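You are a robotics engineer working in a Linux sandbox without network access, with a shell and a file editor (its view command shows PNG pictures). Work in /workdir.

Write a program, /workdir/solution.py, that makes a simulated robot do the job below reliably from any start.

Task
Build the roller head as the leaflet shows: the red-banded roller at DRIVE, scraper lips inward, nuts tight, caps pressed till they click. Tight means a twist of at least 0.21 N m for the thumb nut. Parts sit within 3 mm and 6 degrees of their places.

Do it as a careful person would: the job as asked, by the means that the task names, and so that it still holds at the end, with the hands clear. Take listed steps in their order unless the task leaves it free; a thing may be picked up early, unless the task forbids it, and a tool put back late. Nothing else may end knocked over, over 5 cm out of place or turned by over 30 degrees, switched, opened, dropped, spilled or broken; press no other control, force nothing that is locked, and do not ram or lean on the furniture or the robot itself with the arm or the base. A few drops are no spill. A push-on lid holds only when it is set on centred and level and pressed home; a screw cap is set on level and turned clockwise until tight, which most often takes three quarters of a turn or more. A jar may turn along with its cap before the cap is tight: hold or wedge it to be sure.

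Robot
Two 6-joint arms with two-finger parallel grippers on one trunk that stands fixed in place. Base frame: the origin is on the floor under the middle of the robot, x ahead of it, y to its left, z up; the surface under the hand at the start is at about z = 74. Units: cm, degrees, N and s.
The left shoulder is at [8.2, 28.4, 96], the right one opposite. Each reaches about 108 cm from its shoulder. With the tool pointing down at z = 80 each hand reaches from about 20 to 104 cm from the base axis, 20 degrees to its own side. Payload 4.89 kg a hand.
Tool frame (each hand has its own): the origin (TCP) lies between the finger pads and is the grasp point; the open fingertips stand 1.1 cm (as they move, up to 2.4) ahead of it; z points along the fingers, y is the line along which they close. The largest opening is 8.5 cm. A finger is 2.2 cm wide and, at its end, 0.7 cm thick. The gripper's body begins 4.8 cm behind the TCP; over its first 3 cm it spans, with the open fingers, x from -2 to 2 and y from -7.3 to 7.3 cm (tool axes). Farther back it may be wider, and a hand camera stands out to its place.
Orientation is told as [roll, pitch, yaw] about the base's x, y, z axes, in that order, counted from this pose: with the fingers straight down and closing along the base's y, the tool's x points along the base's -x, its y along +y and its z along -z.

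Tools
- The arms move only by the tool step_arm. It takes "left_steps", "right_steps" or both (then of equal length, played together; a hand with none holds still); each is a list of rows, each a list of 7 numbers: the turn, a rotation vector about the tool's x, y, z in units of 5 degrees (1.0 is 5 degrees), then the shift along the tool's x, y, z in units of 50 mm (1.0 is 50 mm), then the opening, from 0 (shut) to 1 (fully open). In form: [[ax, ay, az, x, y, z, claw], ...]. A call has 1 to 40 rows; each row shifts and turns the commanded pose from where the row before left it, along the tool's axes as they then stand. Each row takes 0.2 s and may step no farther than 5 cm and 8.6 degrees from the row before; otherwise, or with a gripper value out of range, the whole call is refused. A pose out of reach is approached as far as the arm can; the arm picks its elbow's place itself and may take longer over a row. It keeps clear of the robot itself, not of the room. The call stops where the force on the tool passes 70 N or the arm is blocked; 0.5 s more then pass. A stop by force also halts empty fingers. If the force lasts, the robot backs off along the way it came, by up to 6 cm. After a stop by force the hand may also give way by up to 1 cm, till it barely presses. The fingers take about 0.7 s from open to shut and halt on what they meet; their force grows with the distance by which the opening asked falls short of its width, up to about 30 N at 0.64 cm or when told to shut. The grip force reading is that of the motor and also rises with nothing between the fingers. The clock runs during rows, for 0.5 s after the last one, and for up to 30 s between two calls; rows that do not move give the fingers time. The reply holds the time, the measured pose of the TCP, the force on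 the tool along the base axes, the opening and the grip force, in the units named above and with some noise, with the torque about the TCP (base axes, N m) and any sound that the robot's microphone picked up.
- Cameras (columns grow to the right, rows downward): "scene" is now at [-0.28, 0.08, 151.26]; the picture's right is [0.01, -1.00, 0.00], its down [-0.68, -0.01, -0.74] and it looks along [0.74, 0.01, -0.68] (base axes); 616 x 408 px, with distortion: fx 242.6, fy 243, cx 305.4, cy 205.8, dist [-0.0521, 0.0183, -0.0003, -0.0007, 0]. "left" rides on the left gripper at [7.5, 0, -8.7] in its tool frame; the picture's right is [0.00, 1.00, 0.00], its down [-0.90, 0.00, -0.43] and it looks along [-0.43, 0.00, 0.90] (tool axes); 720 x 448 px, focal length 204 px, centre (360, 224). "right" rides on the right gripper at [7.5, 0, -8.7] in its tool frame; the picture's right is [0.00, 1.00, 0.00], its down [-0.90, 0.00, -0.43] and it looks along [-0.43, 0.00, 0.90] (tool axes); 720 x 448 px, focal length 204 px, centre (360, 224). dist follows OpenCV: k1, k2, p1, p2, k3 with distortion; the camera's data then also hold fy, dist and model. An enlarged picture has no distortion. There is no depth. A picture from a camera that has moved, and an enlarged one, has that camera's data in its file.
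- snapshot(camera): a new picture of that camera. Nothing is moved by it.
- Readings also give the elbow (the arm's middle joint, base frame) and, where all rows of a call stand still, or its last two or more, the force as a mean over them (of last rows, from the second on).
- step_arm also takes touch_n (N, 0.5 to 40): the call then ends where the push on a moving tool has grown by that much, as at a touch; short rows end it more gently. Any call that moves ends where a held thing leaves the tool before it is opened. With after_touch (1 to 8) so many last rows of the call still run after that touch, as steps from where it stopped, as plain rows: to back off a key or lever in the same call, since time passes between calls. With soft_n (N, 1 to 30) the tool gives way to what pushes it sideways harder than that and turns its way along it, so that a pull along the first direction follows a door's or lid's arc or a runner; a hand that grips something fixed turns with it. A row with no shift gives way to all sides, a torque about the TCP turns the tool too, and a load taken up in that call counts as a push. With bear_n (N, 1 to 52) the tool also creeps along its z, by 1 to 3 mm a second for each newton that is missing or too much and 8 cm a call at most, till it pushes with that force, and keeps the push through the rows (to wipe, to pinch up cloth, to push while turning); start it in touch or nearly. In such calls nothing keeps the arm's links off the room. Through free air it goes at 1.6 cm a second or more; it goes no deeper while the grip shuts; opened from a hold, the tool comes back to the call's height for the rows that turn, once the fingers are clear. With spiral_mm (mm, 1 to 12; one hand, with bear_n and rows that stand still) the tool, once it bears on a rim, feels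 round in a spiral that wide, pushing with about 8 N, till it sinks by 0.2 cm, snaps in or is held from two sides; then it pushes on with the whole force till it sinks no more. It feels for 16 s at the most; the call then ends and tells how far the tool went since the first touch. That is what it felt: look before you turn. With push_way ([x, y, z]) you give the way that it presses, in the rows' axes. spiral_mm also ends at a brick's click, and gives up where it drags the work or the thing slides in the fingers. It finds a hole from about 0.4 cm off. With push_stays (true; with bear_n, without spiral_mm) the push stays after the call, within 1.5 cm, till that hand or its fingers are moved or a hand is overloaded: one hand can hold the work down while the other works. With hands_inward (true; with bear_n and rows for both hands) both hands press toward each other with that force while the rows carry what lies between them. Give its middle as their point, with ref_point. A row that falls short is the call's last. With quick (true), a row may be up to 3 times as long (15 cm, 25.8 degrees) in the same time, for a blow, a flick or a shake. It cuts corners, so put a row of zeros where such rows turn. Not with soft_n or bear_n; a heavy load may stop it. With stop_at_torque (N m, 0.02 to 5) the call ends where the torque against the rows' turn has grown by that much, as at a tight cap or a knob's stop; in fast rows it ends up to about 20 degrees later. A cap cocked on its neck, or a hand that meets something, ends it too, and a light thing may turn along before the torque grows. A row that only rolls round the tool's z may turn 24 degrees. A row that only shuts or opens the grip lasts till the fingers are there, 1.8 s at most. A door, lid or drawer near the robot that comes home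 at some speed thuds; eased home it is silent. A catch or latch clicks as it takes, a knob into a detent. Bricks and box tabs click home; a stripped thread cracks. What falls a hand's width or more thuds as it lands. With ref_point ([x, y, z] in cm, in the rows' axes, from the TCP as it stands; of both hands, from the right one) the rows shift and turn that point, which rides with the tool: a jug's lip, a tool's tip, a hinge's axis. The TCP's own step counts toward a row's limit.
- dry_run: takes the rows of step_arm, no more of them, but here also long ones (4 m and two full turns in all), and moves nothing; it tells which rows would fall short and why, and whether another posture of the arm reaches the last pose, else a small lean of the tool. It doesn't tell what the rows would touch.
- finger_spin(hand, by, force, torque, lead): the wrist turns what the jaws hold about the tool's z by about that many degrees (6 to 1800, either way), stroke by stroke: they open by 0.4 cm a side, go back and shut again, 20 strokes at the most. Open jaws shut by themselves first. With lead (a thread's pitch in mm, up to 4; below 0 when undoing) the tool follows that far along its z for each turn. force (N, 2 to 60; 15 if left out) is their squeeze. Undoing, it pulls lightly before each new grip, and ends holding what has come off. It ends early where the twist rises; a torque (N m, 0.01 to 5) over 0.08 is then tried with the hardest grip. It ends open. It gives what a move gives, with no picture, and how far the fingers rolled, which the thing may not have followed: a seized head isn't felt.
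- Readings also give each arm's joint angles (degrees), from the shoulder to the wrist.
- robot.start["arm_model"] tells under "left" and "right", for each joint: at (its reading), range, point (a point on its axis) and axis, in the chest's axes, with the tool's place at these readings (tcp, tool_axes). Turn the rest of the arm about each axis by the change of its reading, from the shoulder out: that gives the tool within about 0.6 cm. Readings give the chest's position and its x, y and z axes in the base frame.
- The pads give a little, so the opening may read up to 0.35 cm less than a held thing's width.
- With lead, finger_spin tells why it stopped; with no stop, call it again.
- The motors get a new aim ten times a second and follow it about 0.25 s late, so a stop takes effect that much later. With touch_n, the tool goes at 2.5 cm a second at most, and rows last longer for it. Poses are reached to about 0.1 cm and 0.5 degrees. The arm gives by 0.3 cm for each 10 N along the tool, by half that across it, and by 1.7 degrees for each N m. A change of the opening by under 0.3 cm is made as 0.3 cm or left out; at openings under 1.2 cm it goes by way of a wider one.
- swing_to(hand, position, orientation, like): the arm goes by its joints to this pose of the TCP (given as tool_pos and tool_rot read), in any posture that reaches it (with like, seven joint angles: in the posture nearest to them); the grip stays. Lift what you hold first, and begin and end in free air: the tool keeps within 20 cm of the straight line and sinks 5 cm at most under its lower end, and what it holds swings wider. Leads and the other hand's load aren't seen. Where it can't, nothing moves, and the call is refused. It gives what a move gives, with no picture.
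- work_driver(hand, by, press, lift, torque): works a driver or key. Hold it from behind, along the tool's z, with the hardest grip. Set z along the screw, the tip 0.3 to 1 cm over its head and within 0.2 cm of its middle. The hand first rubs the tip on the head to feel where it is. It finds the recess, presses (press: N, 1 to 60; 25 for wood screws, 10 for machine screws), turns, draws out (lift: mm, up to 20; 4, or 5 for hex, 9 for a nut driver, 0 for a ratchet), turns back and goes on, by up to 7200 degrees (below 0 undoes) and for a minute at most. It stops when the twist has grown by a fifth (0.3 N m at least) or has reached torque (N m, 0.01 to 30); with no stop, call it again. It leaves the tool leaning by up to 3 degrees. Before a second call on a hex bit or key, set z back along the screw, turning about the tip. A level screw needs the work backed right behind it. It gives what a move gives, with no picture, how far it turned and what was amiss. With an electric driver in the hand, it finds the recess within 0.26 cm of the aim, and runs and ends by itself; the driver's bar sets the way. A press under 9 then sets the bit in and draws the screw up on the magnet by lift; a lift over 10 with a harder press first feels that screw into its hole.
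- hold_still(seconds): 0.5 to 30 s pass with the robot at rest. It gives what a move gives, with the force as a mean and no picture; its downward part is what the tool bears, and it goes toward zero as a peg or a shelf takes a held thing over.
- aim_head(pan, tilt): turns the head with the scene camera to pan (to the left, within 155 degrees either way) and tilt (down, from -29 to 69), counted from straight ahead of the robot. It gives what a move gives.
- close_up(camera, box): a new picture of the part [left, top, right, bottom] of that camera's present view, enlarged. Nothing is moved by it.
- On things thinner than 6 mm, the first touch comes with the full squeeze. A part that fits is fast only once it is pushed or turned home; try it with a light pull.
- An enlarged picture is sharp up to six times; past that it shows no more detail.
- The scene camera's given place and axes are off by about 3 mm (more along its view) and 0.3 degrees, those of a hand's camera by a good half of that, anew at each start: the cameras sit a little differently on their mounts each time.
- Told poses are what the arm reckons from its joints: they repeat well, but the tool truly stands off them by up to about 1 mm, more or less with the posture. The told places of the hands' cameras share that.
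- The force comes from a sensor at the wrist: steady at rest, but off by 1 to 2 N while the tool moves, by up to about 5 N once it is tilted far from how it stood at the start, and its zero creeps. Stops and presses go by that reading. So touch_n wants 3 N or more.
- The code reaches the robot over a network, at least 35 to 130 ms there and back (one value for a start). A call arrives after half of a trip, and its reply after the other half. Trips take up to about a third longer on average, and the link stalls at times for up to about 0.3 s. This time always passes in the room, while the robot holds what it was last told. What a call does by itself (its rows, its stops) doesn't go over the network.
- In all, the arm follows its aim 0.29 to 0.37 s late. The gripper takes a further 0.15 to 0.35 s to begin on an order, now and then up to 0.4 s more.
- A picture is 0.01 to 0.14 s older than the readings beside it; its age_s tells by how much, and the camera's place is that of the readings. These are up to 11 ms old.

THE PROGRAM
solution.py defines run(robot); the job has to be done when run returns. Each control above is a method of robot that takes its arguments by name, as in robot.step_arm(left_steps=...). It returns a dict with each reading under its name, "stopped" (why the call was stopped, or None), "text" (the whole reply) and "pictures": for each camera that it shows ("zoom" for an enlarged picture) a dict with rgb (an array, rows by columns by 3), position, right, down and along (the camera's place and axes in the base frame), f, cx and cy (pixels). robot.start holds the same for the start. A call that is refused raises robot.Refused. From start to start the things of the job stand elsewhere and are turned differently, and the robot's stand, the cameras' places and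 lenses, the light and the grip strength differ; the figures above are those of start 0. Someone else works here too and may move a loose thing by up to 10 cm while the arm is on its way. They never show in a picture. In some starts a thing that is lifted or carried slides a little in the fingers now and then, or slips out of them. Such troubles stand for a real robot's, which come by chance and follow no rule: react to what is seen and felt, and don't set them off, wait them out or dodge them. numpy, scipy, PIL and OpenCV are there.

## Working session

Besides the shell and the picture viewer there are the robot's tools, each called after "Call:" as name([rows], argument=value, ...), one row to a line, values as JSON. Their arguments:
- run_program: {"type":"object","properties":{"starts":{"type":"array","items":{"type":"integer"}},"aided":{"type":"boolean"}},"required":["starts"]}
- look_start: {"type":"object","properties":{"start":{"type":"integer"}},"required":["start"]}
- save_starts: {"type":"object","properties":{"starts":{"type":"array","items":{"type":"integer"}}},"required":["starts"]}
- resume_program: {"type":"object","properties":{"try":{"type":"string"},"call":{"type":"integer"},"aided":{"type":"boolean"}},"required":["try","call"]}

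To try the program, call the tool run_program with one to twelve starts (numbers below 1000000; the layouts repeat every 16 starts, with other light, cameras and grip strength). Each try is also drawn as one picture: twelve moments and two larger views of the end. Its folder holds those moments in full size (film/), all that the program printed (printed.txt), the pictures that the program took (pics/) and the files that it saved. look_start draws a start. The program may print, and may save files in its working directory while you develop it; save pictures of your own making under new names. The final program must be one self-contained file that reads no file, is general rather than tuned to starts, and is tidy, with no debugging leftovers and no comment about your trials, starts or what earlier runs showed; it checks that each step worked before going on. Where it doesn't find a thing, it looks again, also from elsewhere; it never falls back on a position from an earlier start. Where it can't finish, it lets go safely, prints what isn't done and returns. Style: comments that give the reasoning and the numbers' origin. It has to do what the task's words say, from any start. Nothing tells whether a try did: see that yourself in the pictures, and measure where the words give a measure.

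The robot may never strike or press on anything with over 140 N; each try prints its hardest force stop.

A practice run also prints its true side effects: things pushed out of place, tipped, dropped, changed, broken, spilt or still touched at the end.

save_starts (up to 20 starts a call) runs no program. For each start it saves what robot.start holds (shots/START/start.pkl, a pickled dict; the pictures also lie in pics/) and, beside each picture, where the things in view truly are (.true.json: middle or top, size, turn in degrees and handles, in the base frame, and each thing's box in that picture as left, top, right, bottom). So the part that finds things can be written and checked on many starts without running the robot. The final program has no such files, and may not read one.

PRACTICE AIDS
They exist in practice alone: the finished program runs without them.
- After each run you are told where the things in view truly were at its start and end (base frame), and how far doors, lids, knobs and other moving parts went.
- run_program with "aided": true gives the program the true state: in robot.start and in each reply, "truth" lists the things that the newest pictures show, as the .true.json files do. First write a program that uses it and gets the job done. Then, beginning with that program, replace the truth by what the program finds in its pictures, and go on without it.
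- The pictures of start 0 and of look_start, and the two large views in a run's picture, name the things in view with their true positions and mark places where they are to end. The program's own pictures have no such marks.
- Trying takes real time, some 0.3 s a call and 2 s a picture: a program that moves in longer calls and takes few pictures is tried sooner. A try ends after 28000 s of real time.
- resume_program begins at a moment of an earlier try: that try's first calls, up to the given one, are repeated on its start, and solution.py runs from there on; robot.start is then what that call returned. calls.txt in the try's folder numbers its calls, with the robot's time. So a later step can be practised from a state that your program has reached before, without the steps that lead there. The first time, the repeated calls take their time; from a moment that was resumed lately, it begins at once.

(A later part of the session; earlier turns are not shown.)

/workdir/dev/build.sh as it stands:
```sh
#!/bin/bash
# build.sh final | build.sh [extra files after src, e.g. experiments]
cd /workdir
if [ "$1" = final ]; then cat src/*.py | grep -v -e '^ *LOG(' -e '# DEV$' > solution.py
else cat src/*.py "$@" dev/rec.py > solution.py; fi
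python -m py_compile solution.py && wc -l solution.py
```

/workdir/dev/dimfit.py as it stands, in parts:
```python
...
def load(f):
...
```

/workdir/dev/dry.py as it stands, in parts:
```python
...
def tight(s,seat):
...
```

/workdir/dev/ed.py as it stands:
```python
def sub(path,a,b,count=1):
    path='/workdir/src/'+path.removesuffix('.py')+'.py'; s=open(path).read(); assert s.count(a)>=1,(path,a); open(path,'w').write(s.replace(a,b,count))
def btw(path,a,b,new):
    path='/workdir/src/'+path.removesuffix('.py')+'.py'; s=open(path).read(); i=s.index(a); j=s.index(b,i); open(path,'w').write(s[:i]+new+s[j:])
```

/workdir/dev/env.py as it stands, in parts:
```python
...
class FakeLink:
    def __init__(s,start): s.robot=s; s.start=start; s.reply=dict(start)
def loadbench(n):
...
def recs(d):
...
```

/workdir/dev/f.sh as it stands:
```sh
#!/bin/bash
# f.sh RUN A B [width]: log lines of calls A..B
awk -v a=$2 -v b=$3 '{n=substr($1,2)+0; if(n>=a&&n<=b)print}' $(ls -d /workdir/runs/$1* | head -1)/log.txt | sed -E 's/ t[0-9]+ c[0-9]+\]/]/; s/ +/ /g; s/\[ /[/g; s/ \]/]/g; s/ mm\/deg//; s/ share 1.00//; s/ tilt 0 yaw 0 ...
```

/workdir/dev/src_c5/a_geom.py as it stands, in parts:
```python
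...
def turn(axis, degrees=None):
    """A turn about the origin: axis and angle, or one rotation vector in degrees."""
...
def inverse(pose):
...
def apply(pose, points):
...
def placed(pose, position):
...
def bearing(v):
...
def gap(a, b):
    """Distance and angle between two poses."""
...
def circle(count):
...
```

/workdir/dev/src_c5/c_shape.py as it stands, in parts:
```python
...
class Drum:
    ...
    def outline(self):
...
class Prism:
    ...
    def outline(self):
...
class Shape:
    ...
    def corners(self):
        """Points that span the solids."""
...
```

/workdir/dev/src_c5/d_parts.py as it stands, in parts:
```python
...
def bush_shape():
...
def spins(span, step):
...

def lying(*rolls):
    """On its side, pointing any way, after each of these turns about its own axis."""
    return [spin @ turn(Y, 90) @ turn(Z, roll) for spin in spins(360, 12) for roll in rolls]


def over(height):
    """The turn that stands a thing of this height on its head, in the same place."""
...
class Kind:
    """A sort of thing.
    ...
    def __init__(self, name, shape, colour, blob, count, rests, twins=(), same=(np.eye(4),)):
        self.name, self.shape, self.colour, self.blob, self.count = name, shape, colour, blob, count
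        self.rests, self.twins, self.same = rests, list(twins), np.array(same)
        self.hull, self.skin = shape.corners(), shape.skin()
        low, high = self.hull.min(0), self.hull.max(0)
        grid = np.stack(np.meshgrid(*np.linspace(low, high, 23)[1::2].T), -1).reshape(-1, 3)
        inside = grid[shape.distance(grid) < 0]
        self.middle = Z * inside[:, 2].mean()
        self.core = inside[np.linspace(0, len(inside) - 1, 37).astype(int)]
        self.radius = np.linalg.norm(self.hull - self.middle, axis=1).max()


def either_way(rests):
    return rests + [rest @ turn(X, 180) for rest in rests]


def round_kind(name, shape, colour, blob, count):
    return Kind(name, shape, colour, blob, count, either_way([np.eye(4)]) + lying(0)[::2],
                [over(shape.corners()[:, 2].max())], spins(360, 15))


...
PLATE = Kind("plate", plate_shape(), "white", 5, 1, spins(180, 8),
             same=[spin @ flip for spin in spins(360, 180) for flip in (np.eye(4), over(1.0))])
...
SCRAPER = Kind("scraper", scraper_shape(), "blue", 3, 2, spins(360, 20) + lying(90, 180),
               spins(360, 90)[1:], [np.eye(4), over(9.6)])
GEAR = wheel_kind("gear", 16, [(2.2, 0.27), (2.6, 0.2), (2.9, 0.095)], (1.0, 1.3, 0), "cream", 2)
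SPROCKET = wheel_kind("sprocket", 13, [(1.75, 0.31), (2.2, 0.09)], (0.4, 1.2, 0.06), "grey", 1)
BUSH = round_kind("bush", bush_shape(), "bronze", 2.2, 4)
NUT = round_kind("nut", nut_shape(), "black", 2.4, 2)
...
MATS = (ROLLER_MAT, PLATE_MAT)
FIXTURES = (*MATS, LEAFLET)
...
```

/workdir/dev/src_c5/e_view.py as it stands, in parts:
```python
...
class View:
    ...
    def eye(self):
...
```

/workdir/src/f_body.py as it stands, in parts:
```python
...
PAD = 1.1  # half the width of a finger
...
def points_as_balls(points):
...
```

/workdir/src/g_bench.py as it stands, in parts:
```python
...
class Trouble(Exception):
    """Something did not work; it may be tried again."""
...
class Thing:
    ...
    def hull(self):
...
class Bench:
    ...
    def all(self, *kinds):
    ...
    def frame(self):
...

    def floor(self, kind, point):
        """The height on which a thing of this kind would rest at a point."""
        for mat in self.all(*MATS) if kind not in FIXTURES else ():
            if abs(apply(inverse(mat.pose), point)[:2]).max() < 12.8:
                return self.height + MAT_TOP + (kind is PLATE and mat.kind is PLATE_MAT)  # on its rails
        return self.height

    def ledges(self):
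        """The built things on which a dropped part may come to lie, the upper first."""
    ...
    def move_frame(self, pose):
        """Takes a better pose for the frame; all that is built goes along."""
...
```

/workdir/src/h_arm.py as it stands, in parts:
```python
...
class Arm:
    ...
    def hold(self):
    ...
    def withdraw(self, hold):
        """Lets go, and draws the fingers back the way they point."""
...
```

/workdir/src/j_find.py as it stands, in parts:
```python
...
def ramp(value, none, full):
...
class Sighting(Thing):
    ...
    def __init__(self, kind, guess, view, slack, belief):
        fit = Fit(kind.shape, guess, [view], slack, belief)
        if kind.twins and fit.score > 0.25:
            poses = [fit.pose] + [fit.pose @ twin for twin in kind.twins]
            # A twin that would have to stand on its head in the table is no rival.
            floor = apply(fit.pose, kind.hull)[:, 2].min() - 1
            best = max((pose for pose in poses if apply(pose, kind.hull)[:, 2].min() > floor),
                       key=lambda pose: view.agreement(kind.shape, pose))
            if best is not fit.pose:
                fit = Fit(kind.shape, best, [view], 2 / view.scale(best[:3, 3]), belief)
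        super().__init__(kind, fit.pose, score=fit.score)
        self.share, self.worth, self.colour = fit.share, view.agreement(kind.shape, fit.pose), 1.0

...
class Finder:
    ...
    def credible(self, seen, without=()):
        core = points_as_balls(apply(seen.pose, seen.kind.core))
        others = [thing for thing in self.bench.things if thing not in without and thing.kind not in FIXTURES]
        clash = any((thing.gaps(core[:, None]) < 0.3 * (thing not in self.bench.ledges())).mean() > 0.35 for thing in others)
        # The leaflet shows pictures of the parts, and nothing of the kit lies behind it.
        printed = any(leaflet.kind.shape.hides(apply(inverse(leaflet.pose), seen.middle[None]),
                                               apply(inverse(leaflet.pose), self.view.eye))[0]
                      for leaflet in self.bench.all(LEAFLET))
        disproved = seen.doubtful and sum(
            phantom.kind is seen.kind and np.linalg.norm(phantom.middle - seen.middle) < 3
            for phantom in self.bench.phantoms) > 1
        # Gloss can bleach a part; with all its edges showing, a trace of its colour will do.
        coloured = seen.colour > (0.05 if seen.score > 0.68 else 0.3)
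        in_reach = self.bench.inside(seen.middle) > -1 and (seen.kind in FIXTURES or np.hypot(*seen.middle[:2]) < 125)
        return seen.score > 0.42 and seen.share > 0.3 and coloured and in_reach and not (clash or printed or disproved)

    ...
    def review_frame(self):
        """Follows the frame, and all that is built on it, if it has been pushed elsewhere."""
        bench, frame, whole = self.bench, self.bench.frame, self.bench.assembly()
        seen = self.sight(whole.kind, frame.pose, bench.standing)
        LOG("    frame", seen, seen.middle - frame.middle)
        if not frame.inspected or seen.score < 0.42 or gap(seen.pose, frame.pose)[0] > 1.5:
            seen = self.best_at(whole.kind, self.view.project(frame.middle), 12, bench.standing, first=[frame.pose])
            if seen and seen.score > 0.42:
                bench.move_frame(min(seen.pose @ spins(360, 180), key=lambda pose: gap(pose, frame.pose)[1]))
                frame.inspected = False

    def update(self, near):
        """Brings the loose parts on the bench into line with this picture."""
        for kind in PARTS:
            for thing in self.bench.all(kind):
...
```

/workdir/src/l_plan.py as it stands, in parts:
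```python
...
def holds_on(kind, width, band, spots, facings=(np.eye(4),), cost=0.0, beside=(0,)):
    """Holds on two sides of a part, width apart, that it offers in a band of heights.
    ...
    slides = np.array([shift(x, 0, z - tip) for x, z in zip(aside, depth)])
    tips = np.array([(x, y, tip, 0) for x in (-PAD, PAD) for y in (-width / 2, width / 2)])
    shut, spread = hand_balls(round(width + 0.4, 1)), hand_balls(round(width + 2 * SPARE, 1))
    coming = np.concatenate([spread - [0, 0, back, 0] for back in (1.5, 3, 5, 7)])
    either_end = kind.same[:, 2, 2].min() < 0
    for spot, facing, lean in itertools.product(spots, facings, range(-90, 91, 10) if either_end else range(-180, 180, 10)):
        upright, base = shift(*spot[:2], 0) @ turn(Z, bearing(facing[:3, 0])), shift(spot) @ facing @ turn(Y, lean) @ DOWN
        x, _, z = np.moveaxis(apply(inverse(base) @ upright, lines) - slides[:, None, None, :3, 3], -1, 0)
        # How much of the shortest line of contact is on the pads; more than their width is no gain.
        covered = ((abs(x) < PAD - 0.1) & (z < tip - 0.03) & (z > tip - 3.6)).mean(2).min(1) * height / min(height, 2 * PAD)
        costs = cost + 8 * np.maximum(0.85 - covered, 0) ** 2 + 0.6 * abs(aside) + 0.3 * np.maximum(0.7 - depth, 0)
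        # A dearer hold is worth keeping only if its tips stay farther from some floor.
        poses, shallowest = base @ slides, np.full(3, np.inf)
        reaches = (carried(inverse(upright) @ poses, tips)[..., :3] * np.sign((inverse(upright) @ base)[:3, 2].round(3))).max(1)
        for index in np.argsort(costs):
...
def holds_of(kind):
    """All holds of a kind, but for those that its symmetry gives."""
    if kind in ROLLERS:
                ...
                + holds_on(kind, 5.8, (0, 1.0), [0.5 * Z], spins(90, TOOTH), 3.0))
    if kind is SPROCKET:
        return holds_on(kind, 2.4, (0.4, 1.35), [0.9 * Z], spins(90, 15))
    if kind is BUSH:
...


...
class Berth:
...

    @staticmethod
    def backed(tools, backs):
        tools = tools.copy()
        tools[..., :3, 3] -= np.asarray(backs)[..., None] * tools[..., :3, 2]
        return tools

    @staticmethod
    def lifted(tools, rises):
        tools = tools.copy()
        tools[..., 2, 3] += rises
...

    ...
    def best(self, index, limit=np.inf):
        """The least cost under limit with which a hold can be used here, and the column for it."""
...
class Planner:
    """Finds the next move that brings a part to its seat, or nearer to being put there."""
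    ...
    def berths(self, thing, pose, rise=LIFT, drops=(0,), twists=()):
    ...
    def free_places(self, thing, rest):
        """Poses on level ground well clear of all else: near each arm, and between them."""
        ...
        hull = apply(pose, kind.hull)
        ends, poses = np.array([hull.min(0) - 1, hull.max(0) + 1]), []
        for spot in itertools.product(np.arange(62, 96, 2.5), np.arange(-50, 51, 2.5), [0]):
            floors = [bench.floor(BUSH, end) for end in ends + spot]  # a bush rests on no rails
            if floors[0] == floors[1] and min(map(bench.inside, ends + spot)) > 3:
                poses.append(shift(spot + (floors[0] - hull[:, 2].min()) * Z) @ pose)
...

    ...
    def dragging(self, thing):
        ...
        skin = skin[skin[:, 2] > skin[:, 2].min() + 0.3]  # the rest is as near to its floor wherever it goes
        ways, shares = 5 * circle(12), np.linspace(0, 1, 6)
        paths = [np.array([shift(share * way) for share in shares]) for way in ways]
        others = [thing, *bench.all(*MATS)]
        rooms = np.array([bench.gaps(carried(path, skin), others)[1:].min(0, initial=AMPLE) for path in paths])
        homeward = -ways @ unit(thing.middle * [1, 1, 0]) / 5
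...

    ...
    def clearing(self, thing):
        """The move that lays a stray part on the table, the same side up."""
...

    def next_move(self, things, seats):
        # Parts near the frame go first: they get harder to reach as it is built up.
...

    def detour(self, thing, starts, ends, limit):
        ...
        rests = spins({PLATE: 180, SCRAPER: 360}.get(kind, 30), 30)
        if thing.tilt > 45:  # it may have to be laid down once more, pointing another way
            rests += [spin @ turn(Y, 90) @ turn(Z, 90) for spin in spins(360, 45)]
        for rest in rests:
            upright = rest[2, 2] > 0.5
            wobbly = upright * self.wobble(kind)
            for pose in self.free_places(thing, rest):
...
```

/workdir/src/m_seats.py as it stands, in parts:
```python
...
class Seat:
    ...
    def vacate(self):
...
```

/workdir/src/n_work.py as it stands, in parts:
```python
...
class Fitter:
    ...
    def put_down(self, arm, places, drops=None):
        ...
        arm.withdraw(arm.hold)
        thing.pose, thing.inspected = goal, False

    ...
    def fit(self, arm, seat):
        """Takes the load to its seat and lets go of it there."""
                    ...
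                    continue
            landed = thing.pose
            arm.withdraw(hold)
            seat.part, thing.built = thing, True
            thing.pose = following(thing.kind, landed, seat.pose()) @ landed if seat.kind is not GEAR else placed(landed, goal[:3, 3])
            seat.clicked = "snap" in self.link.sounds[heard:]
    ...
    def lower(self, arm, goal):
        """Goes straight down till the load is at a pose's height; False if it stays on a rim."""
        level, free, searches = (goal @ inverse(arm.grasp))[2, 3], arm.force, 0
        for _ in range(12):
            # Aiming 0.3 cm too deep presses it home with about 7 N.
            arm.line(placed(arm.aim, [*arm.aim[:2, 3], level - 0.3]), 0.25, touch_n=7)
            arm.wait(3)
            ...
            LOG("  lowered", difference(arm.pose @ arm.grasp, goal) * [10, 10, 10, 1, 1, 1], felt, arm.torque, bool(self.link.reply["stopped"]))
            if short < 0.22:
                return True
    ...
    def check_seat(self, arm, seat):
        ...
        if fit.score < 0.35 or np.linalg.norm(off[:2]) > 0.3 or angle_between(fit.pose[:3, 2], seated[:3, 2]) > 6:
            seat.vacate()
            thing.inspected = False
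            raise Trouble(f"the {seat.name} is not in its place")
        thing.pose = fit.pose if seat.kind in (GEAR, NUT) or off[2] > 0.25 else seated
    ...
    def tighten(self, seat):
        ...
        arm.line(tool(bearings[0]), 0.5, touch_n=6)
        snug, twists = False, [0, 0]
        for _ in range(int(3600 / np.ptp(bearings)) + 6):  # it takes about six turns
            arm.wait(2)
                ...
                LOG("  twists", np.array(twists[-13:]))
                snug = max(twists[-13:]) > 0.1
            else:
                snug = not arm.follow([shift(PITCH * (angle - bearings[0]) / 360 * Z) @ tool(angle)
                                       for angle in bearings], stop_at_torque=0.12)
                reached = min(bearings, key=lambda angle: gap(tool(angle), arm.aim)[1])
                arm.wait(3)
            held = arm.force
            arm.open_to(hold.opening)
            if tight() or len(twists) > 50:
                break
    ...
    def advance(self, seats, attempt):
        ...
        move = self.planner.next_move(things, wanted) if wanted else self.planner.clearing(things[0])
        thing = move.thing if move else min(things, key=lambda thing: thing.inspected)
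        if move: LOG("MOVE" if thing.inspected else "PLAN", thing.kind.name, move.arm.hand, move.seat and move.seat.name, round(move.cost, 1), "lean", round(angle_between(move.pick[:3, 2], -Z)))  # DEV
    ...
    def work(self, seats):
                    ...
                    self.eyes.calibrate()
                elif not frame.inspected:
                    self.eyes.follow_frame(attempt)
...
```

```bash
cd /workdir; cp -r src dev/src_c6; cat > /tmp/e.py <<'EOF'
exec(open('/workdir/dev/ed.py').read())
# 1 upright
sub('d_parts','''        self.radius = np.linalg.norm(self.hull - self.middle, axis=1).max()
''','''        self.radius = np.linalg.norm(self.hull - self.middle, axis=1).max()

    def upright(self, pose):
        """The same pose, told with z pointing up if the two ends are alike."""
        return max(pose @ self.same, key=lambda like: like[2, 2] > 0)
''')
sub('j_find','super().__init__(kind, fit.pose, score=fit.score)','super().__init__(kind, kind.upright(fit.pose), score=fit.score)')
sub('n_work','''        thing.pose, thing.inspected = goal, False''','''        thing.pose, thing.inspected = thing.kind.upright(goal), False''')
sub('n_work','''            landed = thing.pose
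''','''            landed = thing.kind.upright(thing.pose)
''')
sub('n_work','''else placed(landed, goal[:3, 3])''','''else placed(landed, goal[:3, 3])''')
# 4 bush rest
sub('d_parts','''def lying(*rolls):
    """On its side, pointing any way, after each of these turns about its own axis."""
    return [spin @ turn(Y, 90) @ turn(Z, roll) for spin in spins(360, 12) for roll in rolls]''',
'''def lying(*rolls, tilt=90):
    """On its side, pointing any way, after each of these turns about its own axis."""
    return [spin @ turn(Y, tilt) @ turn(Z, roll) for spin in spins(360, 12) for roll in rolls]''')
sub('d_parts','''def round_kind(name, shape, colour, blob, count):
    return Kind(name, shape, colour, blob, count, either_way([np.eye(4)]) + lying(0)[::2],
                [over(shape.corners()[:, 2].max())], spins(360, 15))''',
'''def round_kind(name, shape, colour, blob, count, tilts=(90,)):
    rests = either_way([np.eye(4)]) + [rest for tilt in tilts for rest in lying(0, tilt=tilt)[::2]]
    return Kind(name, shape, colour, blob, count, rests, [over(shape.corners()[:, 2].max())], spins(360, 15))''')
sub('d_parts','''BUSH = round_kind("bush", bush_shape(), "bronze", 2.2, 4)''','''BUSH = round_kind("bush", bush_shape(), "bronze", 2.2, 4, (90, 66))  # on its flange, or on both rims''')
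# 3 deeper holds from the side
sub('l_plan','''        # How much of the shortest line of contact is on the pads; more than their width is no gain.
        covered = ((abs(x) < PAD - 0.1) & (z < tip - 0.03) & (z > tip - 3.6))''','''        # A line of contact that runs along the tips' edge has to lie well behind it, or it rolls out.
        edge = tip - 0.03 - 0.3 * ramp(abs(np.sin(np.radians(lean))), 0.6, 1)
        # How much of the shortest line of contact is on the pads; more than their width is no gain.
        covered = ((abs(x) < PAD - 0.1) & (z < edge) & (z > tip - 3.6))''')
# 2 sprocket rim, tumble
sub('l_plan','''    if kind is SPROCKET:
        return holds_on(kind, 2.4, (0.4, 1.35), [0.9 * Z], spins(90, 15))''','''    if kind is SPROCKET:  # by its hub, or by its teeth when the hub is underneath
        return (holds_on(kind, 2.4, (0.4, 1.35), [0.9 * Z], spins(90, 15))
                + holds_on(kind, 4.35, (0, 0.4), [0.2 * Z], spins(90, 30), 6.0))''')
sub('l_plan','''        if thing.tilt > 45:  # it may have to be laid down once more, pointing another way
            rests += [spin @ turn(Y, 90) @ turn(Z, 90) for spin in spins(360, 45)]
''','''        if thing.tilt > 45:  # it may have to be laid down once more, pointing another way
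            # A wheel that is let go on its rim at under 77 degrees falls over, hub up.
            side = turn(Y, 68 if kind in (GEAR, SPROCKET) else 90) @ turn(Z, 90)
            rests += [spin @ side for spin in spins(360, 45)]
''')
# 8
sub('l_plan','min(map(bench.inside, ends + spot)) > 3:','min(map(bench.inside, ends + spot)) > 5:')
# 5
sub('n_work','''        level, free, searches = (goal @ inverse(arm.grasp))[2, 3], arm.force, 0
''','''        level, free, searches = (goal @ inverse(arm.grasp))[2, 3], arm.force, 0
        # No rim is met this near the end; what a firm push leaves of it is pressed home later.
        within = {NUT: 0.22, PLATE: 1.2, SCRAPER: 1.2}.get(arm.load.kind, 0.45)
''')
sub('n_work','''            if short < 0.22:''','''            if short < (within if searches else 0.22):''')
sub('n_work','''            seat.vacate()
            thing.inspected = False
            raise Trouble(f"the {seat.name} is not in its place")''','''            seat.vacate()
            thing.pose, thing.inspected = seated, False
            raise Trouble(f"the {seat.name} is not in its place")''')
sub('n_work','''                elif not frame.inspected:''','''                elif failed or not frame.inspected:  # a mishap may have nudged it''')
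sub('j_find','''            if seen and seen.score > 0.42:
                bench.move_frame(min(seen.pose @ spins(360, 180), key=lambda pose: gap(pose, frame.pose)[1]))
                frame.inspected = False
''','''            if seen and seen.score > 0.42:
                pose = min(seen.pose @ spins(360, 180), key=lambda pose: gap(pose, frame.pose)[1])
                distance, angle = gap(pose, frame.pose)
                if distance > 0.8 or angle > 3:  # less is left to the hand cameras, which see it better
                    bench.move_frame(pose)
                    frame.inspected = False
''')
sub('j_find','''        clash = any((thing.gaps(core[:, None]) < 0.3 * (thing not in self.bench.ledges())).mean() > 0.35 for thing in others)
''','''        taken = [thing.gaps(core[:, None]) < 0.3 * (thing not in self.bench.ledges()) for thing in others]
        clash = np.any(taken, 0).mean() > 0.35
''')
# 6
sub('n_work','''        snug, twists = False, [0, 0]
        for _ in range(int(3600 / np.ptp(bearings)) + 6):''','''        snug, twists, stop, heaves = False, [0, 0], 0.12, 0
        for _ in range(int(3600 / np.ptp(bearings)) + 12):''')
sub('n_work','''                snug = max(twists[-13:]) > 0.1
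''','''                snug = max(twists[-13:]) > 0.1
                if snug:
                    heaves += 1
                else:  # the stop was false: the reading also changes as a leaning tool goes round
                    stop = min(stop + 0.04, 0.24)
''')
sub('n_work','stop_at_torque=0.12)','stop_at_torque=stop)')
sub('n_work','if tight() or len(twists) > 50:','if tight() or heaves > 3:')
# 7
sub('l_plan','''        ways, shares = 5 * circle(12), np.linspace(0, 1, 6)
''','''        lengthwise = max(thing.pose[:3, :3].T * np.ptp(thing.kind.hull, axis=0)[:, None], key=lambda axis: np.hypot(*axis[:2]))
        ways, shares = apply(turn(Z, bearing(lengthwise)), 5 * circle(12)), np.linspace(0, 1, 6)
''')
sub('l_plan','''        others = [thing, *bench.all(*MATS)]
''','''        others = [thing, *(mat for mat in bench.all(*MATS) if bench.lies_on(mat, thing.middle))]
''')
sub('g_bench','''    def floor(self, kind, point):
        """The height on which a thing of this kind would rest at a point."""
        for mat in self.all(*MATS) if kind not in FIXTURES else ():
            if abs(apply(inverse(mat.pose), point)[:2]).max() < 12.8:
''','''    @staticmethod
    def lies_on(mat, point):
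        return abs(apply(inverse(mat.pose), point)[:2]).max() < 12.8

    def floor(self, kind, point):
        """The height on which a thing of this kind would rest at a point."""
        for mat in self.all(*MATS) if kind not in FIXTURES else ():
            if self.lies_on(mat, point):
''')
sub('l_plan','''    def next_move(self, things, seats):''','''    def unblocking(self, things):
        """A move that takes away a loose neighbour of parts that cannot be gripped."""
        skin = points_as_balls(np.concatenate([apply(thing.pose, thing.kind.skin) for thing in things]))
        gaps = {other: other.gaps(skin[None])[0] for other in self.bench.things
                if other.loose and other not in things}
        moves = (self.clearing(other) for other in sorted(gaps, key=gaps.get) if gaps[other] < 2.5)
        return next(filter(None, moves), None)

    def next_move(self, things, seats):''')
sub('n_work','''        thing = move.thing if move else min(''','''        if not move and all(thing.inspected for thing in things):
            move = self.planner.unblocking(things)
        thing = move.thing if move else min(''')
EOF
python /tmp/e.py; dev/build.sh; cat dev/dry.py; sed -n 1,80p dev/env.py
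```

```text
2760 solution.py
# kinematic dry run of the whole job on the stored benches: dry.py N...
exec(open('dev/env.py').read())
import types, traceback as _tb
V=os.environ.get('V')
def CHECKPOINT(f): pass
EV=[]
def LOG(*a):
    if V and (V=='2' or a[0] in('MOVE','TROUBLE','STROKES')): print(*a)
    if a[0] in('MOVE','TROUBLE','STROKES'): EV.append(a)
class Fake:
    class Refused(Exception): pass
    def __init__(s,start): s.start=start; s.r={k:v for k,v in start.items() if k!='pictures'}; s.p={h:tool_pose(start,h) for h in HANDS}; s.width=0; s.slow=0; s.minroom=9
    def aim_head(s,**k): return s.r
    def snapshot(s,**k): return s.start
    def step_arm(s,**k):
        r=dict(s.r); r['stopped']=None; r.pop('heard',None)
        for h in HANDS:
            for row in k.get(h+'_steps',()):
                row=np.array(row)
                if np.linalg.norm(row[:3])*5>8.6 or np.linalg.norm(row[3:6])>1: raise s.Refused('far')
                s.p[h]=s.p[h]@placed(turn(row[:3]*5),row[3:6]*5); r[h+'_opening']=row[6]*8.5 if row[6] else s.width; r['t']+=.2
                if np.isnan(F.arms[HANDS.index(h)].linkage.joints(s.p[h])).any(): print('UNREACHABLE',s.p[h][:3,3])
            r[h+'_tool_pos']=s.p[h][:3,3]; r[h+'_tool_rot']=Rotation.from_matrix((s.p[h]@DOWN)[:3,:3]).as_euler('xyz',degrees=True)
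        if k.get('touch_n')==12: s.slow+=1
        if k.get('touch_n')==15 and s.width==0: r['heard']='snap'
        s.r=r; return r
Eyes.survey=lambda s:s.make_way()
def _gl(s,arm,p):
    for t in s.bench.things:
        if np.linalg.norm(t.middle-p)<8: t.inspected=True
Eyes.glance=_gl
Eyes.measure=lambda s,t,*a,**k: types.SimpleNamespace(pose=t.pose,score=.8)
Arm.look=lambda *a,**k:None
_pick,_tight,_press,_low=Fitter.pick,Fitter.tighten,Fitter.press,Fitter.lower
def pick(s,m): s.link.robot.width=m.hold.width; return _pick(s,m)
def tight(s,seat):
    s.link.robot.width=2.8; s.TWIST=-1
    try: _tight(s,seat)
    except Trouble as t:
        if 'not tight' not in str(t): raise
    seat.done=True; seat.part.pose=seat.pose()
def press(s,seat): s.link.robot.width=0; _press(s,seat)
Fitter.pick,Fitter.tighten,Fitter.press=pick,tight,press
for n in map(int,sys.argv[1:]):
    b,_=loadbench(n); R=Fake(pickle.load(open(f'/workdir/shots/{n}/start.pkl','rb'))); F=Fitter(R); F.bench.things,F.bench.outline=b.things,b.outline; F.eyes.calibrated=True
    EV.clear(); t=time.time(); print('==',n,end=' '); F.build()
    print('   t%.0f cpu%.0f slow%d'%(R.r['t'],time.time()-t,R.slow),'troubles',sum(e[0]=='TROUBLE' for e in EV),[f'{e[1]}:{e[4]}{"" if e[3] else " relay"}' for e in EV if e[0]=='MOVE' and (e[4]>7 or not e[3])],[f'{e[2]:.0f}/{np.ptp(e[4])}' for e in EV if e[0]=='STROKES'])
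import glob,pickle,json,sys,time,os
import numpy as np
np.set_printoptions(precision=2, suppress=True, linewidth=200)
def LOG(*a): print(*a)
for _f in sorted(glob.glob('/workdir/src/*.py')): exec(compile(open(_f).read(),_f,'exec'))
def records(d):
    if not os.path.isdir(d): d=sorted(glob.glob(f'/workdir/runs/{d}')or glob.glob(f'/workdir/runs/{d}*'))[-1]
    f=open(d+'/rec.pkl','rb')
    while True:
        try: yield pickle.load(f)[:3]
        except (EOFError,pickle.UnpicklingError): return
def decoded(r): return {**r,'pictures':{k:{**p,'rgb':cv2.imdecode(p['rgb'],1)[...,::-1].copy()} for k,p in r['pictures'].items()}}
def overlay(v,things,k=1,gamma=1,col=(0,0,255)):
    im=cv2.resize(np.uint8(255*(v.rgb[...,::-1]/255)**gamma),None,fx=k,fy=k,interpolation=cv2.INTER_CUBIC)
    for shape,pose in things:
        for p in v.outline(shape,pose,600)[1]: cv2.circle(im,tuple(np.round(((p+.5)*k-.5)*8).astype(int)),5,col,-1,cv2.LINE_AA,3)
    return im
def grid(ims,cols,out='dev/a.png',size=None):
    w,h=size or (max(i.shape[1] for i in ims),max(i.shape[0] for i in ims)); o=[]
    for i in ims:
        k=min(w/i.shape[1],h/i.shape[0]); i=cv2.resize(i,None,fx=k,fy=k,interpolation=cv2.INTER_AREA if k<1 else cv2.INTER_CUBIC)[:h,:w]
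        c=np.zeros((h,w,3),np.uint8); c[:i.shape[0],:i.shape[1]]=i; o.append(c)
    while len(o)%cols: o.append(o[0]*0)
    cv2.imwrite(out,np.vstack([np.hstack(o[i:i+cols]) for i in range(0,len(o),cols)]))
def loadviews(d):
    T,S=pickle.load(open(sorted(glob.glob(f'/workdir/runs/{d}')or glob.glob(f'/workdir/runs/{d}*'))[-1]+'/views.pkl','rb'))
    for e in S:
        e['view']=View(cv2.imdecode(e['png'],1),e['pose'],e['f'],e['c'],[(finger_shape(8.5),e['tool']@SIDEWAYS)] if 'tool' in e else [])
    return T,S
KINDS={'roller head frame':FRAME,'bronze bush':BUSH,'idle roller':IDLE,'drive roller':DRIVE,'roller scraper':SCRAPER,'bearing plate':PLATE,'thumb nut':NUT,'nylon gear':GEAR,'chain sprocket':SPROCKET,'green shaft cap':GREEN_CAP,'red shaft cap':RED_CAP}
def truepose(t):
    k=KINDS[t['name']]; R=turn(Z,t['yaw']); c=(k.hull.min(0)+k.hull.max(0))/2
    return shift(t['centre'])@R@shift(-c)
BYNAME={k.name:k for k in (*FIXTURES,FRAME,*PARTS)}
class FakeLink:
    def __init__(s,start): s.robot=s; s.start=start; s.reply=dict(start)
def loadbench(n):
    o,T,_=pickle.load(open(f'/workdir/dev/benches/{n}.pkl','rb')); b=Bench(); b.outline=o; b.things=[Thing(BYNAME[k],p,True) for k,p,_ in T]
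    link=FakeLink(pickle.load(open(f'/workdir/shots/{n}/start.pkl','rb')))
    return b,[Arm(link,h,b) for h in HANDS]

def pics(d,first,last=None):
    if not os.path.isdir(d): d=sorted(glob.glob(f'/workdir/runs/{d}')or glob.glob(f'/workdir/runs/{d}*'))[-1]
    f=open(d+'/rec.pkl','rb'); out=[]
    while True:
        try: name,kw,r,n=pickle.load(f)
        except (EOFError,pickle.UnpicklingError): return out
        if (n in first if last is None else first<=n<=last):
            for k,p in r['pictures'].items():
                if k=='zoom' or name!='close_up' and last is None:
                    im=cv2.imdecode(p['rgb'],1); cv2.putText(im,f'{n} {k}',(5,22),0,.8,(0,255,255),2); out.append(im)
class _Robot:
    class Refused(Exception): pass
class _U(pickle.Unpickler):
    def persistent_load(s, i):
        return ROBOT if i == 'robot' else BYNAME[i[5:]] if i.startswith('kind:') else globals()[i[6:]]
ROBOT=_Robot()
def loadck(run,n):
    F,ROBOT.start=_U(open(sorted(glob.glob(f'/workdir/runs/{run}/ck/{n}.pkl')or glob.glob(f'/workdir/runs/{run}*/ck/{n}.pkl'))[-1],'rb')).load(); return F
def setpose(F,run,n):
    f=open(sorted(glob.glob(f'/workdir/runs/{run}*'))[-1]+'/rec.pkl','rb')
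    while True:
        name,kw,r,k=pickle.load(f)
        if k>n: break
        if 't' in r: F.link.reply=r
    for a in F.arms: a.aim=a.pose
def recs(d):
    d=sorted(glob.glob(f'/workdir/runs/{d}')or glob.glob(f'/workdir/runs/{d}*'))[-1]; f=open(d+'/rec.pkl','rb')
    while True:
        try: yield pickle.load(f)
        except (EOFError,pickle.UnpicklingError): return
```

```bash
cd /workdir; N=60 dev/s.sh 020_start8; df -h /workdir | tail -1; du -sh runs
```

```text
== 020_start8 [1032 t1722 c183
[105] DROP drive roller frame [-1.2 5.1 13.1];[107] ! the drive roller slipped ;[132] DROP drive roller frame [6.6 5.0 20.6];[134] ! the drive roller slipped ;[145] ! can't multiply sequence by non-int of type 'numpy.bool' ;[158] MOVE drive roller right None 2.2 lean 20;[169] ! the drive roller slipped ;[185] MOVE drive roller right None 2.2 lean 21;[280] DROP scraper frame [-8.0 -2.4 27.6];[282] ! the scraper slipped ;[309] DROP scraper frame [-23.0 1.0 17.1];[311] ! the scraper slipped ;[324] MOVE scraper left None 11.3 lean 30;[379] MOVE scraper left None 8.0 lean 0;[391] ! the fingers missed the scraper ;[406] MOVE scraper left None 7.1 lean 1;[418] ! the fingers missed the scraper ;[433] MOVE scraper left None 7.6 lean 1;[444] ! the fingers missed the scraper ;[459] MOVE scraper left None 7.8 lean 1;[470] ! the fingers missed the scraper ;[485] MOVE scraper left None 7.2 lean 1;[497] ! the fingers missed the scraper ;[512] MOVE scraper left None 7.1 lean 3;[524] ! the fingers missed the scraper ;[575] ! the scraper-I did not go home ;[699] DROP nut frame [9.5 0.7 18.3];[701] ! the nut slipped ;x15 [863] ! can't multiply sequence by non-int of type 'numpy.bool' 
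/dev/vda        252G  7.7G   74G  10% /
6.2G	runs
```

```bash
cd /workdir; dev/f.sh 020_start8 545 580 150 | grep -v settle | head -40; echo; dev/f.sh 020_start8 150 170 150 | grep -v settle | head -30
```

```text
[548] at [-0.18 0.11 0.19 -0.09 0.2 -0.06]
[549] gripped 3.78 3.76 [-1.75 -0.11 0.06] 44.8
[551] measure scraper score 0.91 share 0.89 [0.09 0.17 0.17 -0.26 -0.1 0.07]
[553] measure scraper score 0.80 share 0.89 [0.01 -0.01 -0.31 -0. -3.31 1.21]
[555] measure frame score 0.70 share 0.84 [-0.09 0.06 0.22 -0.08 -0.21 0.36]
[555] measure frame score 0.81 share 0.36 [-0.17 0.04 -0.08 -0.03 -0.08 0.06]
[557] measure scraper score 0.75 share 0.89 [-0.05 0.01 0.01 0.01 -0.02 0.08]
[562] lowered [0.26 -0.42 -3.25 0.05 0.06 -0.02] [-0.33 0.09 0.62] [0.03 -0.13 0.] False
[565] measure scraper score 0.35 share 0.22 [-0.86 -0.04 0.01 -2.78 -1.21 -2.67]
[565] measure scraper score 0.38 share 0.26 [-3.26 0.49 -1.93 3.29 -1.18 1.93]
[565] measure scraper score 0.38 share 0.27 [-4.28 0.59 -5.77 4.76 -0.42 3.26]
[565] measure scraper score 0.33 share 0.33 [-0.39 0.19 0.63 -0.06 0.35 0.37]
[565] measure scraper score 0.40 share 0.37 [-0.88 0.27 1.27 -0.05 0.72 1.02]
[565] measure scraper score 0.45 share 0.43 [-0.17 0.15 4.95 0.09 0.86 0.49]
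[565] measure scraper score 0.49 share 0.47 [-0.23 0.16 5.24 0.04 0.51 0.39]
[565] measure scraper score 0.50 share 0.48 [-0.21 0.17 2.88 0.03 0.68 0.44]
[565] measure scraper score 0.52 share 0.52 [-0.51 0.18 2.9 -0.01 -0.01 0.43]
[565] measure scraper score 0.54 share 0.55 [-0.64 0.18 2.37 -0.03 -0.4 0.45]
[565] measure scraper score 0.56 share 0.60 [-0.37 0.18 5.48 0.01 0.35 0.53]
[565] measure scraper score 0.58 share 0.63 [-0.59 0.19 3.77 -0.01 -0.08 0.51]
[565] measure scraper score 0.59 share 0.66 [-0.69 0.19 3.41 -0.01 -0.23 0.46]
[565] measure scraper score 0.60 share 0.70 [-0.52 0.17 4.39 -0.01 -0.06 0.37]
[565] measure scraper score 0.61 share 0.73 [-0.54 0.18 3.48 -0.01 -0.05 0.38]
[565] seat scraper at the IDLE end [-0.54 0.18 73.48] False
[566] CHECKPOINT
[572] pressed [-0.21 -0.26 -0.56] [-1. -0.1 1.6] []
[575] measure scraper score 0.39 share 0.21 [-0.65 1.02 0.13 8.28 6.05 2.57]
[575] measure scraper score 0.33 share 0.24 [-2.56 0.8 1.66 7.39 8.28 2.5]
[575] measure scraper score 0.31 share 0.28 [-3.36 0.71 -0.06 6.11 6.42 1.9]
[575] measure scraper score 0.32 share 0.39 [-1.07 0.41 5.28 -0.48 -1.63 0.48]
[575] measure scraper score 0.34 share 0.41 [-1.22 0.53 4.09 -0.93 -2.33 0.71]
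[575] measure scraper score 0.43 share 0.48 [0.2 0.19 10.56 0. 0.62 -0.38]
[575] measure scraper score 0.44 share 0.50 [0.31 0.16 7.97 0.05 0.72 -0.52]
[575] measure scraper score 0.46 share 0.50 [-0.49 0.31 4.13 -0.1 -0.22 0.06]
[575] measure scraper score 0.51 share 0.54 [-0.22 0.24 4.77 -0.06 -0.19 -0.33]
[575] measure scraper score 0.52 share 0.55 [-0.5 0.28 0.49 -0.09 -0.52 -0.17]
[575] measure scraper score 0.53 share 0.59 [-0.41 0.27 2.85 -0.04 -0.17 -0.09]
[575] measure scraper score 0.55 share 0.62 [-0.45 0.27 3.31 -0.02 -0.12 -0.02]
[575] measure scraper score 0.57 share 0.65 [-0.53 0.29 2.44 -0.02 -0.11 0.09]
[575] measure scraper score 0.60 share 0.70 [-0.41 0.3 5.84 -0.03 0.05 0.08]

[153] frame frame [86.68 -5.5 75.38] tilt 0 yaw -90 score 0.77 colour 0.90 worth 90.7 [-0.02 0.02 -0.07]
[153] review plate [94.97 -37.4 76.27] tilt 0 yaw 92 score 0.87 colour 0.96 worth 49.5 moved [0. -0. -0.]
[153] red 0.01
[153] review idle roller [103.65 24.54 80.17] tilt 0 yaw 100 score 0.71 colour 1.00 worth 28.4 moved [0.18 -0.09 -0.03]
[153] review scraper [85.05 35.32 79.58] tilt 0 yaw -58 score 0.76 colour 0.91 worth 24.2 moved [0. -0. -0.]
[153] review scraper [86.73 22.07 79.6] tilt 0 yaw -78 score 0.72 colour 1.00 worth 21.5 moved [0.14 -0.08 -0.02]
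[153] review gear [70.57 -16. 74.56] tilt 0 yaw 17 score 0.79 colour 0.86 worth 20.4 moved [-0.08 0.12 -0.04]
[153] review gear [83.95 -34.21 75.36] tilt 0 yaw 36 score 0.76 colour 0.79 worth 19.1 moved [0. 0. 0.]
[153] review bush [96.22 20.2 75.87] score 0.69 share 0.95 colour 0.92 worth 9.5 moved [0.13 -0.08 0.05]
[153] review bush [94.47 33.56 75.87] tilt 0 yaw -0 score 0.65 colour 0.66 worth 8.8 moved [0.37 0.14 -0.16]
[153] review nut [68.96 -34.24 74.91] score 0.76 colour 0.70 worth 10.6 moved [-0. 0. 0.]
[153] review nut [78.66 -19.82 74.91] score 0.76 colour 0.51 worth 11.0 moved [-0.17 0.14 -0.1]
[153] review red cap [79.64 -50.85 75.44] score 0.72 colour 0.93 worth 5.7 moved [-0.01 -0.01 -0.]
[153] review green cap [80.45 -43.06 75.45] score 0.78 colour 0.96 worth 6.6 moved [-0.01 -0.01 0.]
[153] red 0.39
[153] red 0.39
[153] red 0.05
[153] red 0.01
[153] red 0.01
[153] red 0.0
[153] red 0.02
[153] red 0.01
[153] red 0.02
[153] red 0.0
[153] red 0.0
[153] red 0.01
[153] red 0.0
[153] red 0.0
[153] red 0.0
[153] red 0.01
```

```bash
cd /workdir; export OPENBLAS_NUM_THREADS=1; (python dev/dry.py 0 1 2 3 4 6 7 8 > /tmp/d1.txt 2>&1 &  python dev/dry.py 9 10 11 12 13 14 15 > /tmp/d2.txt 2>&1; wait); cat /tmp/d1.txt /tmp/d2.txt | cut -c1-260
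```

```text
== 0 The roller head is built.
   t435 cpu17 slow5 troubles 0 [] ['0/240', '0/240']
== 1 The roller head is built.
   t437 cpu41 slow4 troubles 0 ['idle roller:12.8 relay'] ['0/240', '10/152']
== 2 The roller head is built.
   t409 cpu12 slow3 troubles 0 ['drive roller:13.6'] ['0/240', '0/240']
== 3 The roller head is built.
   t445 cpu16 slow3 troubles 0 ['drive roller:2.3 relay', 'scraper:0.2 relay'] ['0/240', '10/168']
== 4 The roller head is built.
   t397 cpu10 slow3 troubles 0 ['scraper:9.2'] ['0/240', '10/104']
== 6 The roller head is built.
   t425 cpu24 slow4 troubles 0 ['scraper:0.3 relay', 'scraper:10.7', 'bush:7.5'] ['10/136', '10/64']
== 7 The roller head is built.
   t457 cpu32 slow3 troubles 0 ['idle roller:3.4 relay', 'idle roller:10.2', 'scraper:8.7'] ['0/240', '0/240']
== 8 The roller head is built.
   t442 cpu11 slow7 troubles 0 ['scraper:0.1 relay', 'sprocket:7.1'] ['0/240', '10/128']
== 9 The roller head is built.
   t452 cpu18 slow3 troubles 0 ['scraper:0.1 relay'] ['0/240', '10/160']
== 10 The roller head is built.
   t438 cpu19 slow2 troubles 0 ['scraper:0.3 relay'] ['0/240', '20/72']
== 11 The roller head is built.
   t435 cpu11 slow3 troubles 0 ['drive roller:7.4', 'scraper:8.1'] ['0/240', '20/64']
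== 12 The roller head is built.
   t438 cpu13 slow3 troubles 0 ['scraper:6.5 relay'] ['0/240', '20/136']
== 13 Not done: plate, bush at the DRIVE end, bush at the IDLE end, nut at the DRIVE end, nut at the IDLE end, gear at the IDLE end, gear at the DRIVE end, sprocket at the DRIVE end, red cap at the DRIVE end, green cap at the IDLE end.
   t370 cpu41 slow3 troubles 0 ['idle roller:1.6 relay', 'idle roller:7.8', 'gear:2.3 relay'] []
== 14 The roller head is built.
   t470 cpu20 slow2 troubles 0 ['bush:10.8 relay', 'bush:5.5 relay', 'green cap:12.9'] ['0/240', '20/112']
== 15 The roller head is built.
   t443 cpu12 slow4 troubles 0 ['idle roller:8.1', 'scraper:0.1 relay'] ['0/240', '10/136']
```

```bash
cd /workdir; export OPENBLAS_NUM_THREADS=1; cat > /tmp/e.py <<'EOF'
exec(open('/workdir/dev/ed.py').read())
sub('l_plan','''edge = tip - 0.03 - 0.3 * ramp(abs(np.sin(np.radians(lean))), 0.6, 1)''','''edge = tip - 0.03 - 0.3 * ramp(abs(np.sin(np.radians(lean))), 0.6, 1) * (kind is not PLATE)''')
EOF
python /tmp/e.py; V=1 python dev/dry.py 13 | cut -c1-200; dev/f.sh 020_start8 158 170 150 | grep -v -e settle -e red -e review | head -30
```

```text
== 13 MOVE bush left bush at the IDLE end 1.0 lean 0
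MOVE bush left bush at the DRIVE end 5.6 lean 0
MOVE drive roller left drive roller at the DRIVE end 5.9 lean 50
MOVE idle roller left None 1.6 lean 12
MOVE idle roller left idle roller at the IDLE end 7.8 lean 50
MOVE scraper left scraper at the IDLE end 0.3 lean 0
MOVE scraper left scraper at the DRIVE end 3.9 lean 20
MOVE gear right None 2.3 lean 0
Not done: plate, bush at the DRIVE end, bush at the IDLE end, nut at the DRIVE end, nut at the IDLE end, gear at the IDLE end, gear at the DRIVE end, sprocket at the DRIVE end, red cap at the DRIVE en
   t370 cpu44 slow3 troubles 0 ['idle roller:1.6 relay', 'idle roller:7.8', 'gear:2.3 relay'] []
[158] CHECKPOINT
[158] MOVE drive roller right None 2.2 lean 20
[162] measure drive roller score 0.85 [-0.11 0.02 0.07 0.07 0.06 0.]
[166] at [0.27 -0.26 -0.15 -0.08 -0.22 -0.02]
[167] gripped 4.99 5.0 [-0.99 0.12 0.31] 44.6
[169] TROUBLE the drive roller slipped out of the fingers 
```

```bash
cd /workdir; export OPENBLAS_NUM_THREADS=1; cat > /tmp/a.py <<'EOF'
exec(open('dev/env.py').read())
for name,kw,r,n in recs('020_start8'):
    if 166<=n<=169:
        print(n,name,r['t'],r['right_tool_pos'],r['right_tool_rot'],r['right_opening'],r['right_contact_force'],r['stopped'],r.get('heard'))
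    if n in(162,) or 170<=n<=180:
        for x in r.get('truth') or []:
            if 'drive' in x['name']: print(n,x['centre'],x.get('tilt'),x['yaw'])
b,arms=loadbench(13); P=Planner(b,arms); pl=b.all(PLATE)[0]; print(pl.middle,bearing(pl.pose[:3,0]), b.outline.min(0),b.outline.max(0))
for st in P.berths(pl,pl.pose):
    i=np.isfinite(st.strain).any(1); print(st.arm.hand,i.sum(), np.isfinite(st.bounds).any(1).sum(), sorted(round(st.best(k)[0],1) for k in np.flatnonzero(i))[:5])
for r in spins(180,30): print([p[:2,3] for p in P.free_places(pl,r)])
EOF
python /tmp/a.py; diff dev/src_c6/l_plan.py src/l_plan.py | head -5
```

```text
162 [101.2, -22.0, 76.5] 90 -87.0
166 step_arm 281.3 [99.04, -22.1, 77.86] [-3.1, -20.2, 4.1] 6.11 [-0.8, 0.4, 0.2] None None
167 step_arm 283.2 [99.04, -22.1, 77.87] [-3.1, -20.2, 4.1] 4.99 [-0.2, 0.0, 0.1] None None
168 step_arm 285.5 [99.08, -21.95, 81.56] [-3.1, -20.3, 4.1] 0.0 [-2.1, 1.4, 5.8] stopped in row 7 (right hand): the held thing left the tool; the commanded pose is now the measured one None
169 step_arm 287.0 [99.08, -21.96, 81.56] [-3.0, -20.3, 4.1] 0.0 [-1.2, 1.4, 5.3] None None
170 [101.5, -22.1, 76.5] 90 -87.0
171 [101.5, -22.1, 76.5] 90 -87.0
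172 [101.5, -22.1, 76.5] 90 -87.0
173 [101.5, -22.1, 76.5] 90 -87.0
174 [101.5, -22.1, 76.5] 90 -87.0
175 [101.5, -22.1, 76.5] 90 -87.0
176 [101.5, -22.1, 76.5] 90 -87.0
177 [101.5, -22.1, 76.5] 90 -87.0
178 [101.5, -22.1, 76.5] 90 -87.0
179 [101.5, -22.1, 76.5] 90 -87.0
180 [101.5, -22.1, 76.5] 90 -87.0
[102.  -22.3  76.3] -91.0 [ 70.66 -49.4 ] [139.02  67.48]
left 0 0 []
right 574 6 [np.float64(9.1), np.float64(9.1), np.float64(9.3), np.float64(9.3), np.float64(9.9)]
[array([92. , -2.5])]
[]
[]
[]
[]
[]
40a41,42
>         # A line of contact that runs along the tips' edge has to lie well behind it, or it rolls out.
>         edge = tip - 0.03 - 0.3 * ramp(abs(np.sin(np.radians(lean))), 0.6, 1) * (kind is not PLATE)
42c44
<         covered = ((abs(x) < PAD - 0.1) & (z < tip - 0.03) & (z > tip - 3.6)).mean(2).min(1) * height / min(height, 2 * PAD)
```

```bash
cd /workdir; export OPENBLAS_NUM_THREADS=1; cat > /tmp/e.py <<'EOF'
exec(open('/workdir/dev/ed.py').read())
sub('l_plan','''            if floors[0] == floors[1] and min(map(bench.inside, ends + spot)) > 5:''','''            if floors[0] == floors[1] and min(map(bench.inside, ends + spot)) > verge:''')
sub('l_plan','''        ends, poses = np.array([hull.min(0) - 1, hull.max(0) + 1]), []
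''','''        ends, poses = np.array([hull.min(0) - 1, hull.max(0) + 1]), []
        verge = 2 if kind is PLATE else 5  # what can roll or topple stays farther from the table's edge
''')
sub('n_work','''            thing.inspected = False
            arm.withdraw(hold)
            raise Trouble(f"the fingers missed''','''            thing.inspected = False
            for other in holds_of(thing.kind):  # so that the next attempt is a different one
                other.cost += 1.5 * (other.width == hold.width and gap(other.pose, hold.pose)[1] < 15)
            arm.withdraw(hold)
            raise Trouble(f"the fingers missed''')
EOF
python /tmp/e.py; V=1 python dev/dry.py 13 | cut -c1-200
```

```text
== 13 MOVE bush left bush at the IDLE end 1.0 lean 0
MOVE bush left bush at the DRIVE end 5.6 lean 0
MOVE drive roller left drive roller at the DRIVE end 5.9 lean 50
MOVE idle roller left None 1.6 lean 12
MOVE idle roller left idle roller at the IDLE end 7.8 lean 50
MOVE scraper left scraper at the IDLE end 0.3 lean 0
MOVE scraper left scraper at the DRIVE end 3.9 lean 20
MOVE plate right None 27.4 lean 12
MOVE plate right plate 4.4 lean 20
MOVE bush left bush at the IDLE end 6.0 lean 0
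MOVE bush left None 8.1 lean 50
MOVE bush left bush at the DRIVE end 2.2 lean 10
MOVE nut left nut at the IDLE end 0.5 lean 0
STROKES left 0.0 0.0 [152 -88]
MOVE nut left nut at the DRIVE end 3.0 lean 20
STROKES left 19.999999999999993 0.059999999999999984 [ 32 -40]
MOVE gear left gear at the IDLE end 1.2 lean 13
MOVE gear right gear at the DRIVE end 7.5 lean 30
MOVE sprocket left sprocket at the DRIVE end 2.4 lean 20
MOVE red cap right red cap at the DRIVE end 4.4 lean 30
MOVE green cap right green cap at the IDLE end 3.1 lean 20
The roller head is built.
   t511 cpu28 slow4 troubles 0 ['idle roller:1.6 relay', 'idle roller:7.8', 'plate:27.4 relay', 'bush:8.1 relay', 'gear:7.5'] ['0/240', '20/72']
```

```bash
cd /workdir; dev/build.sh
```

```text
2763 solution.py
```

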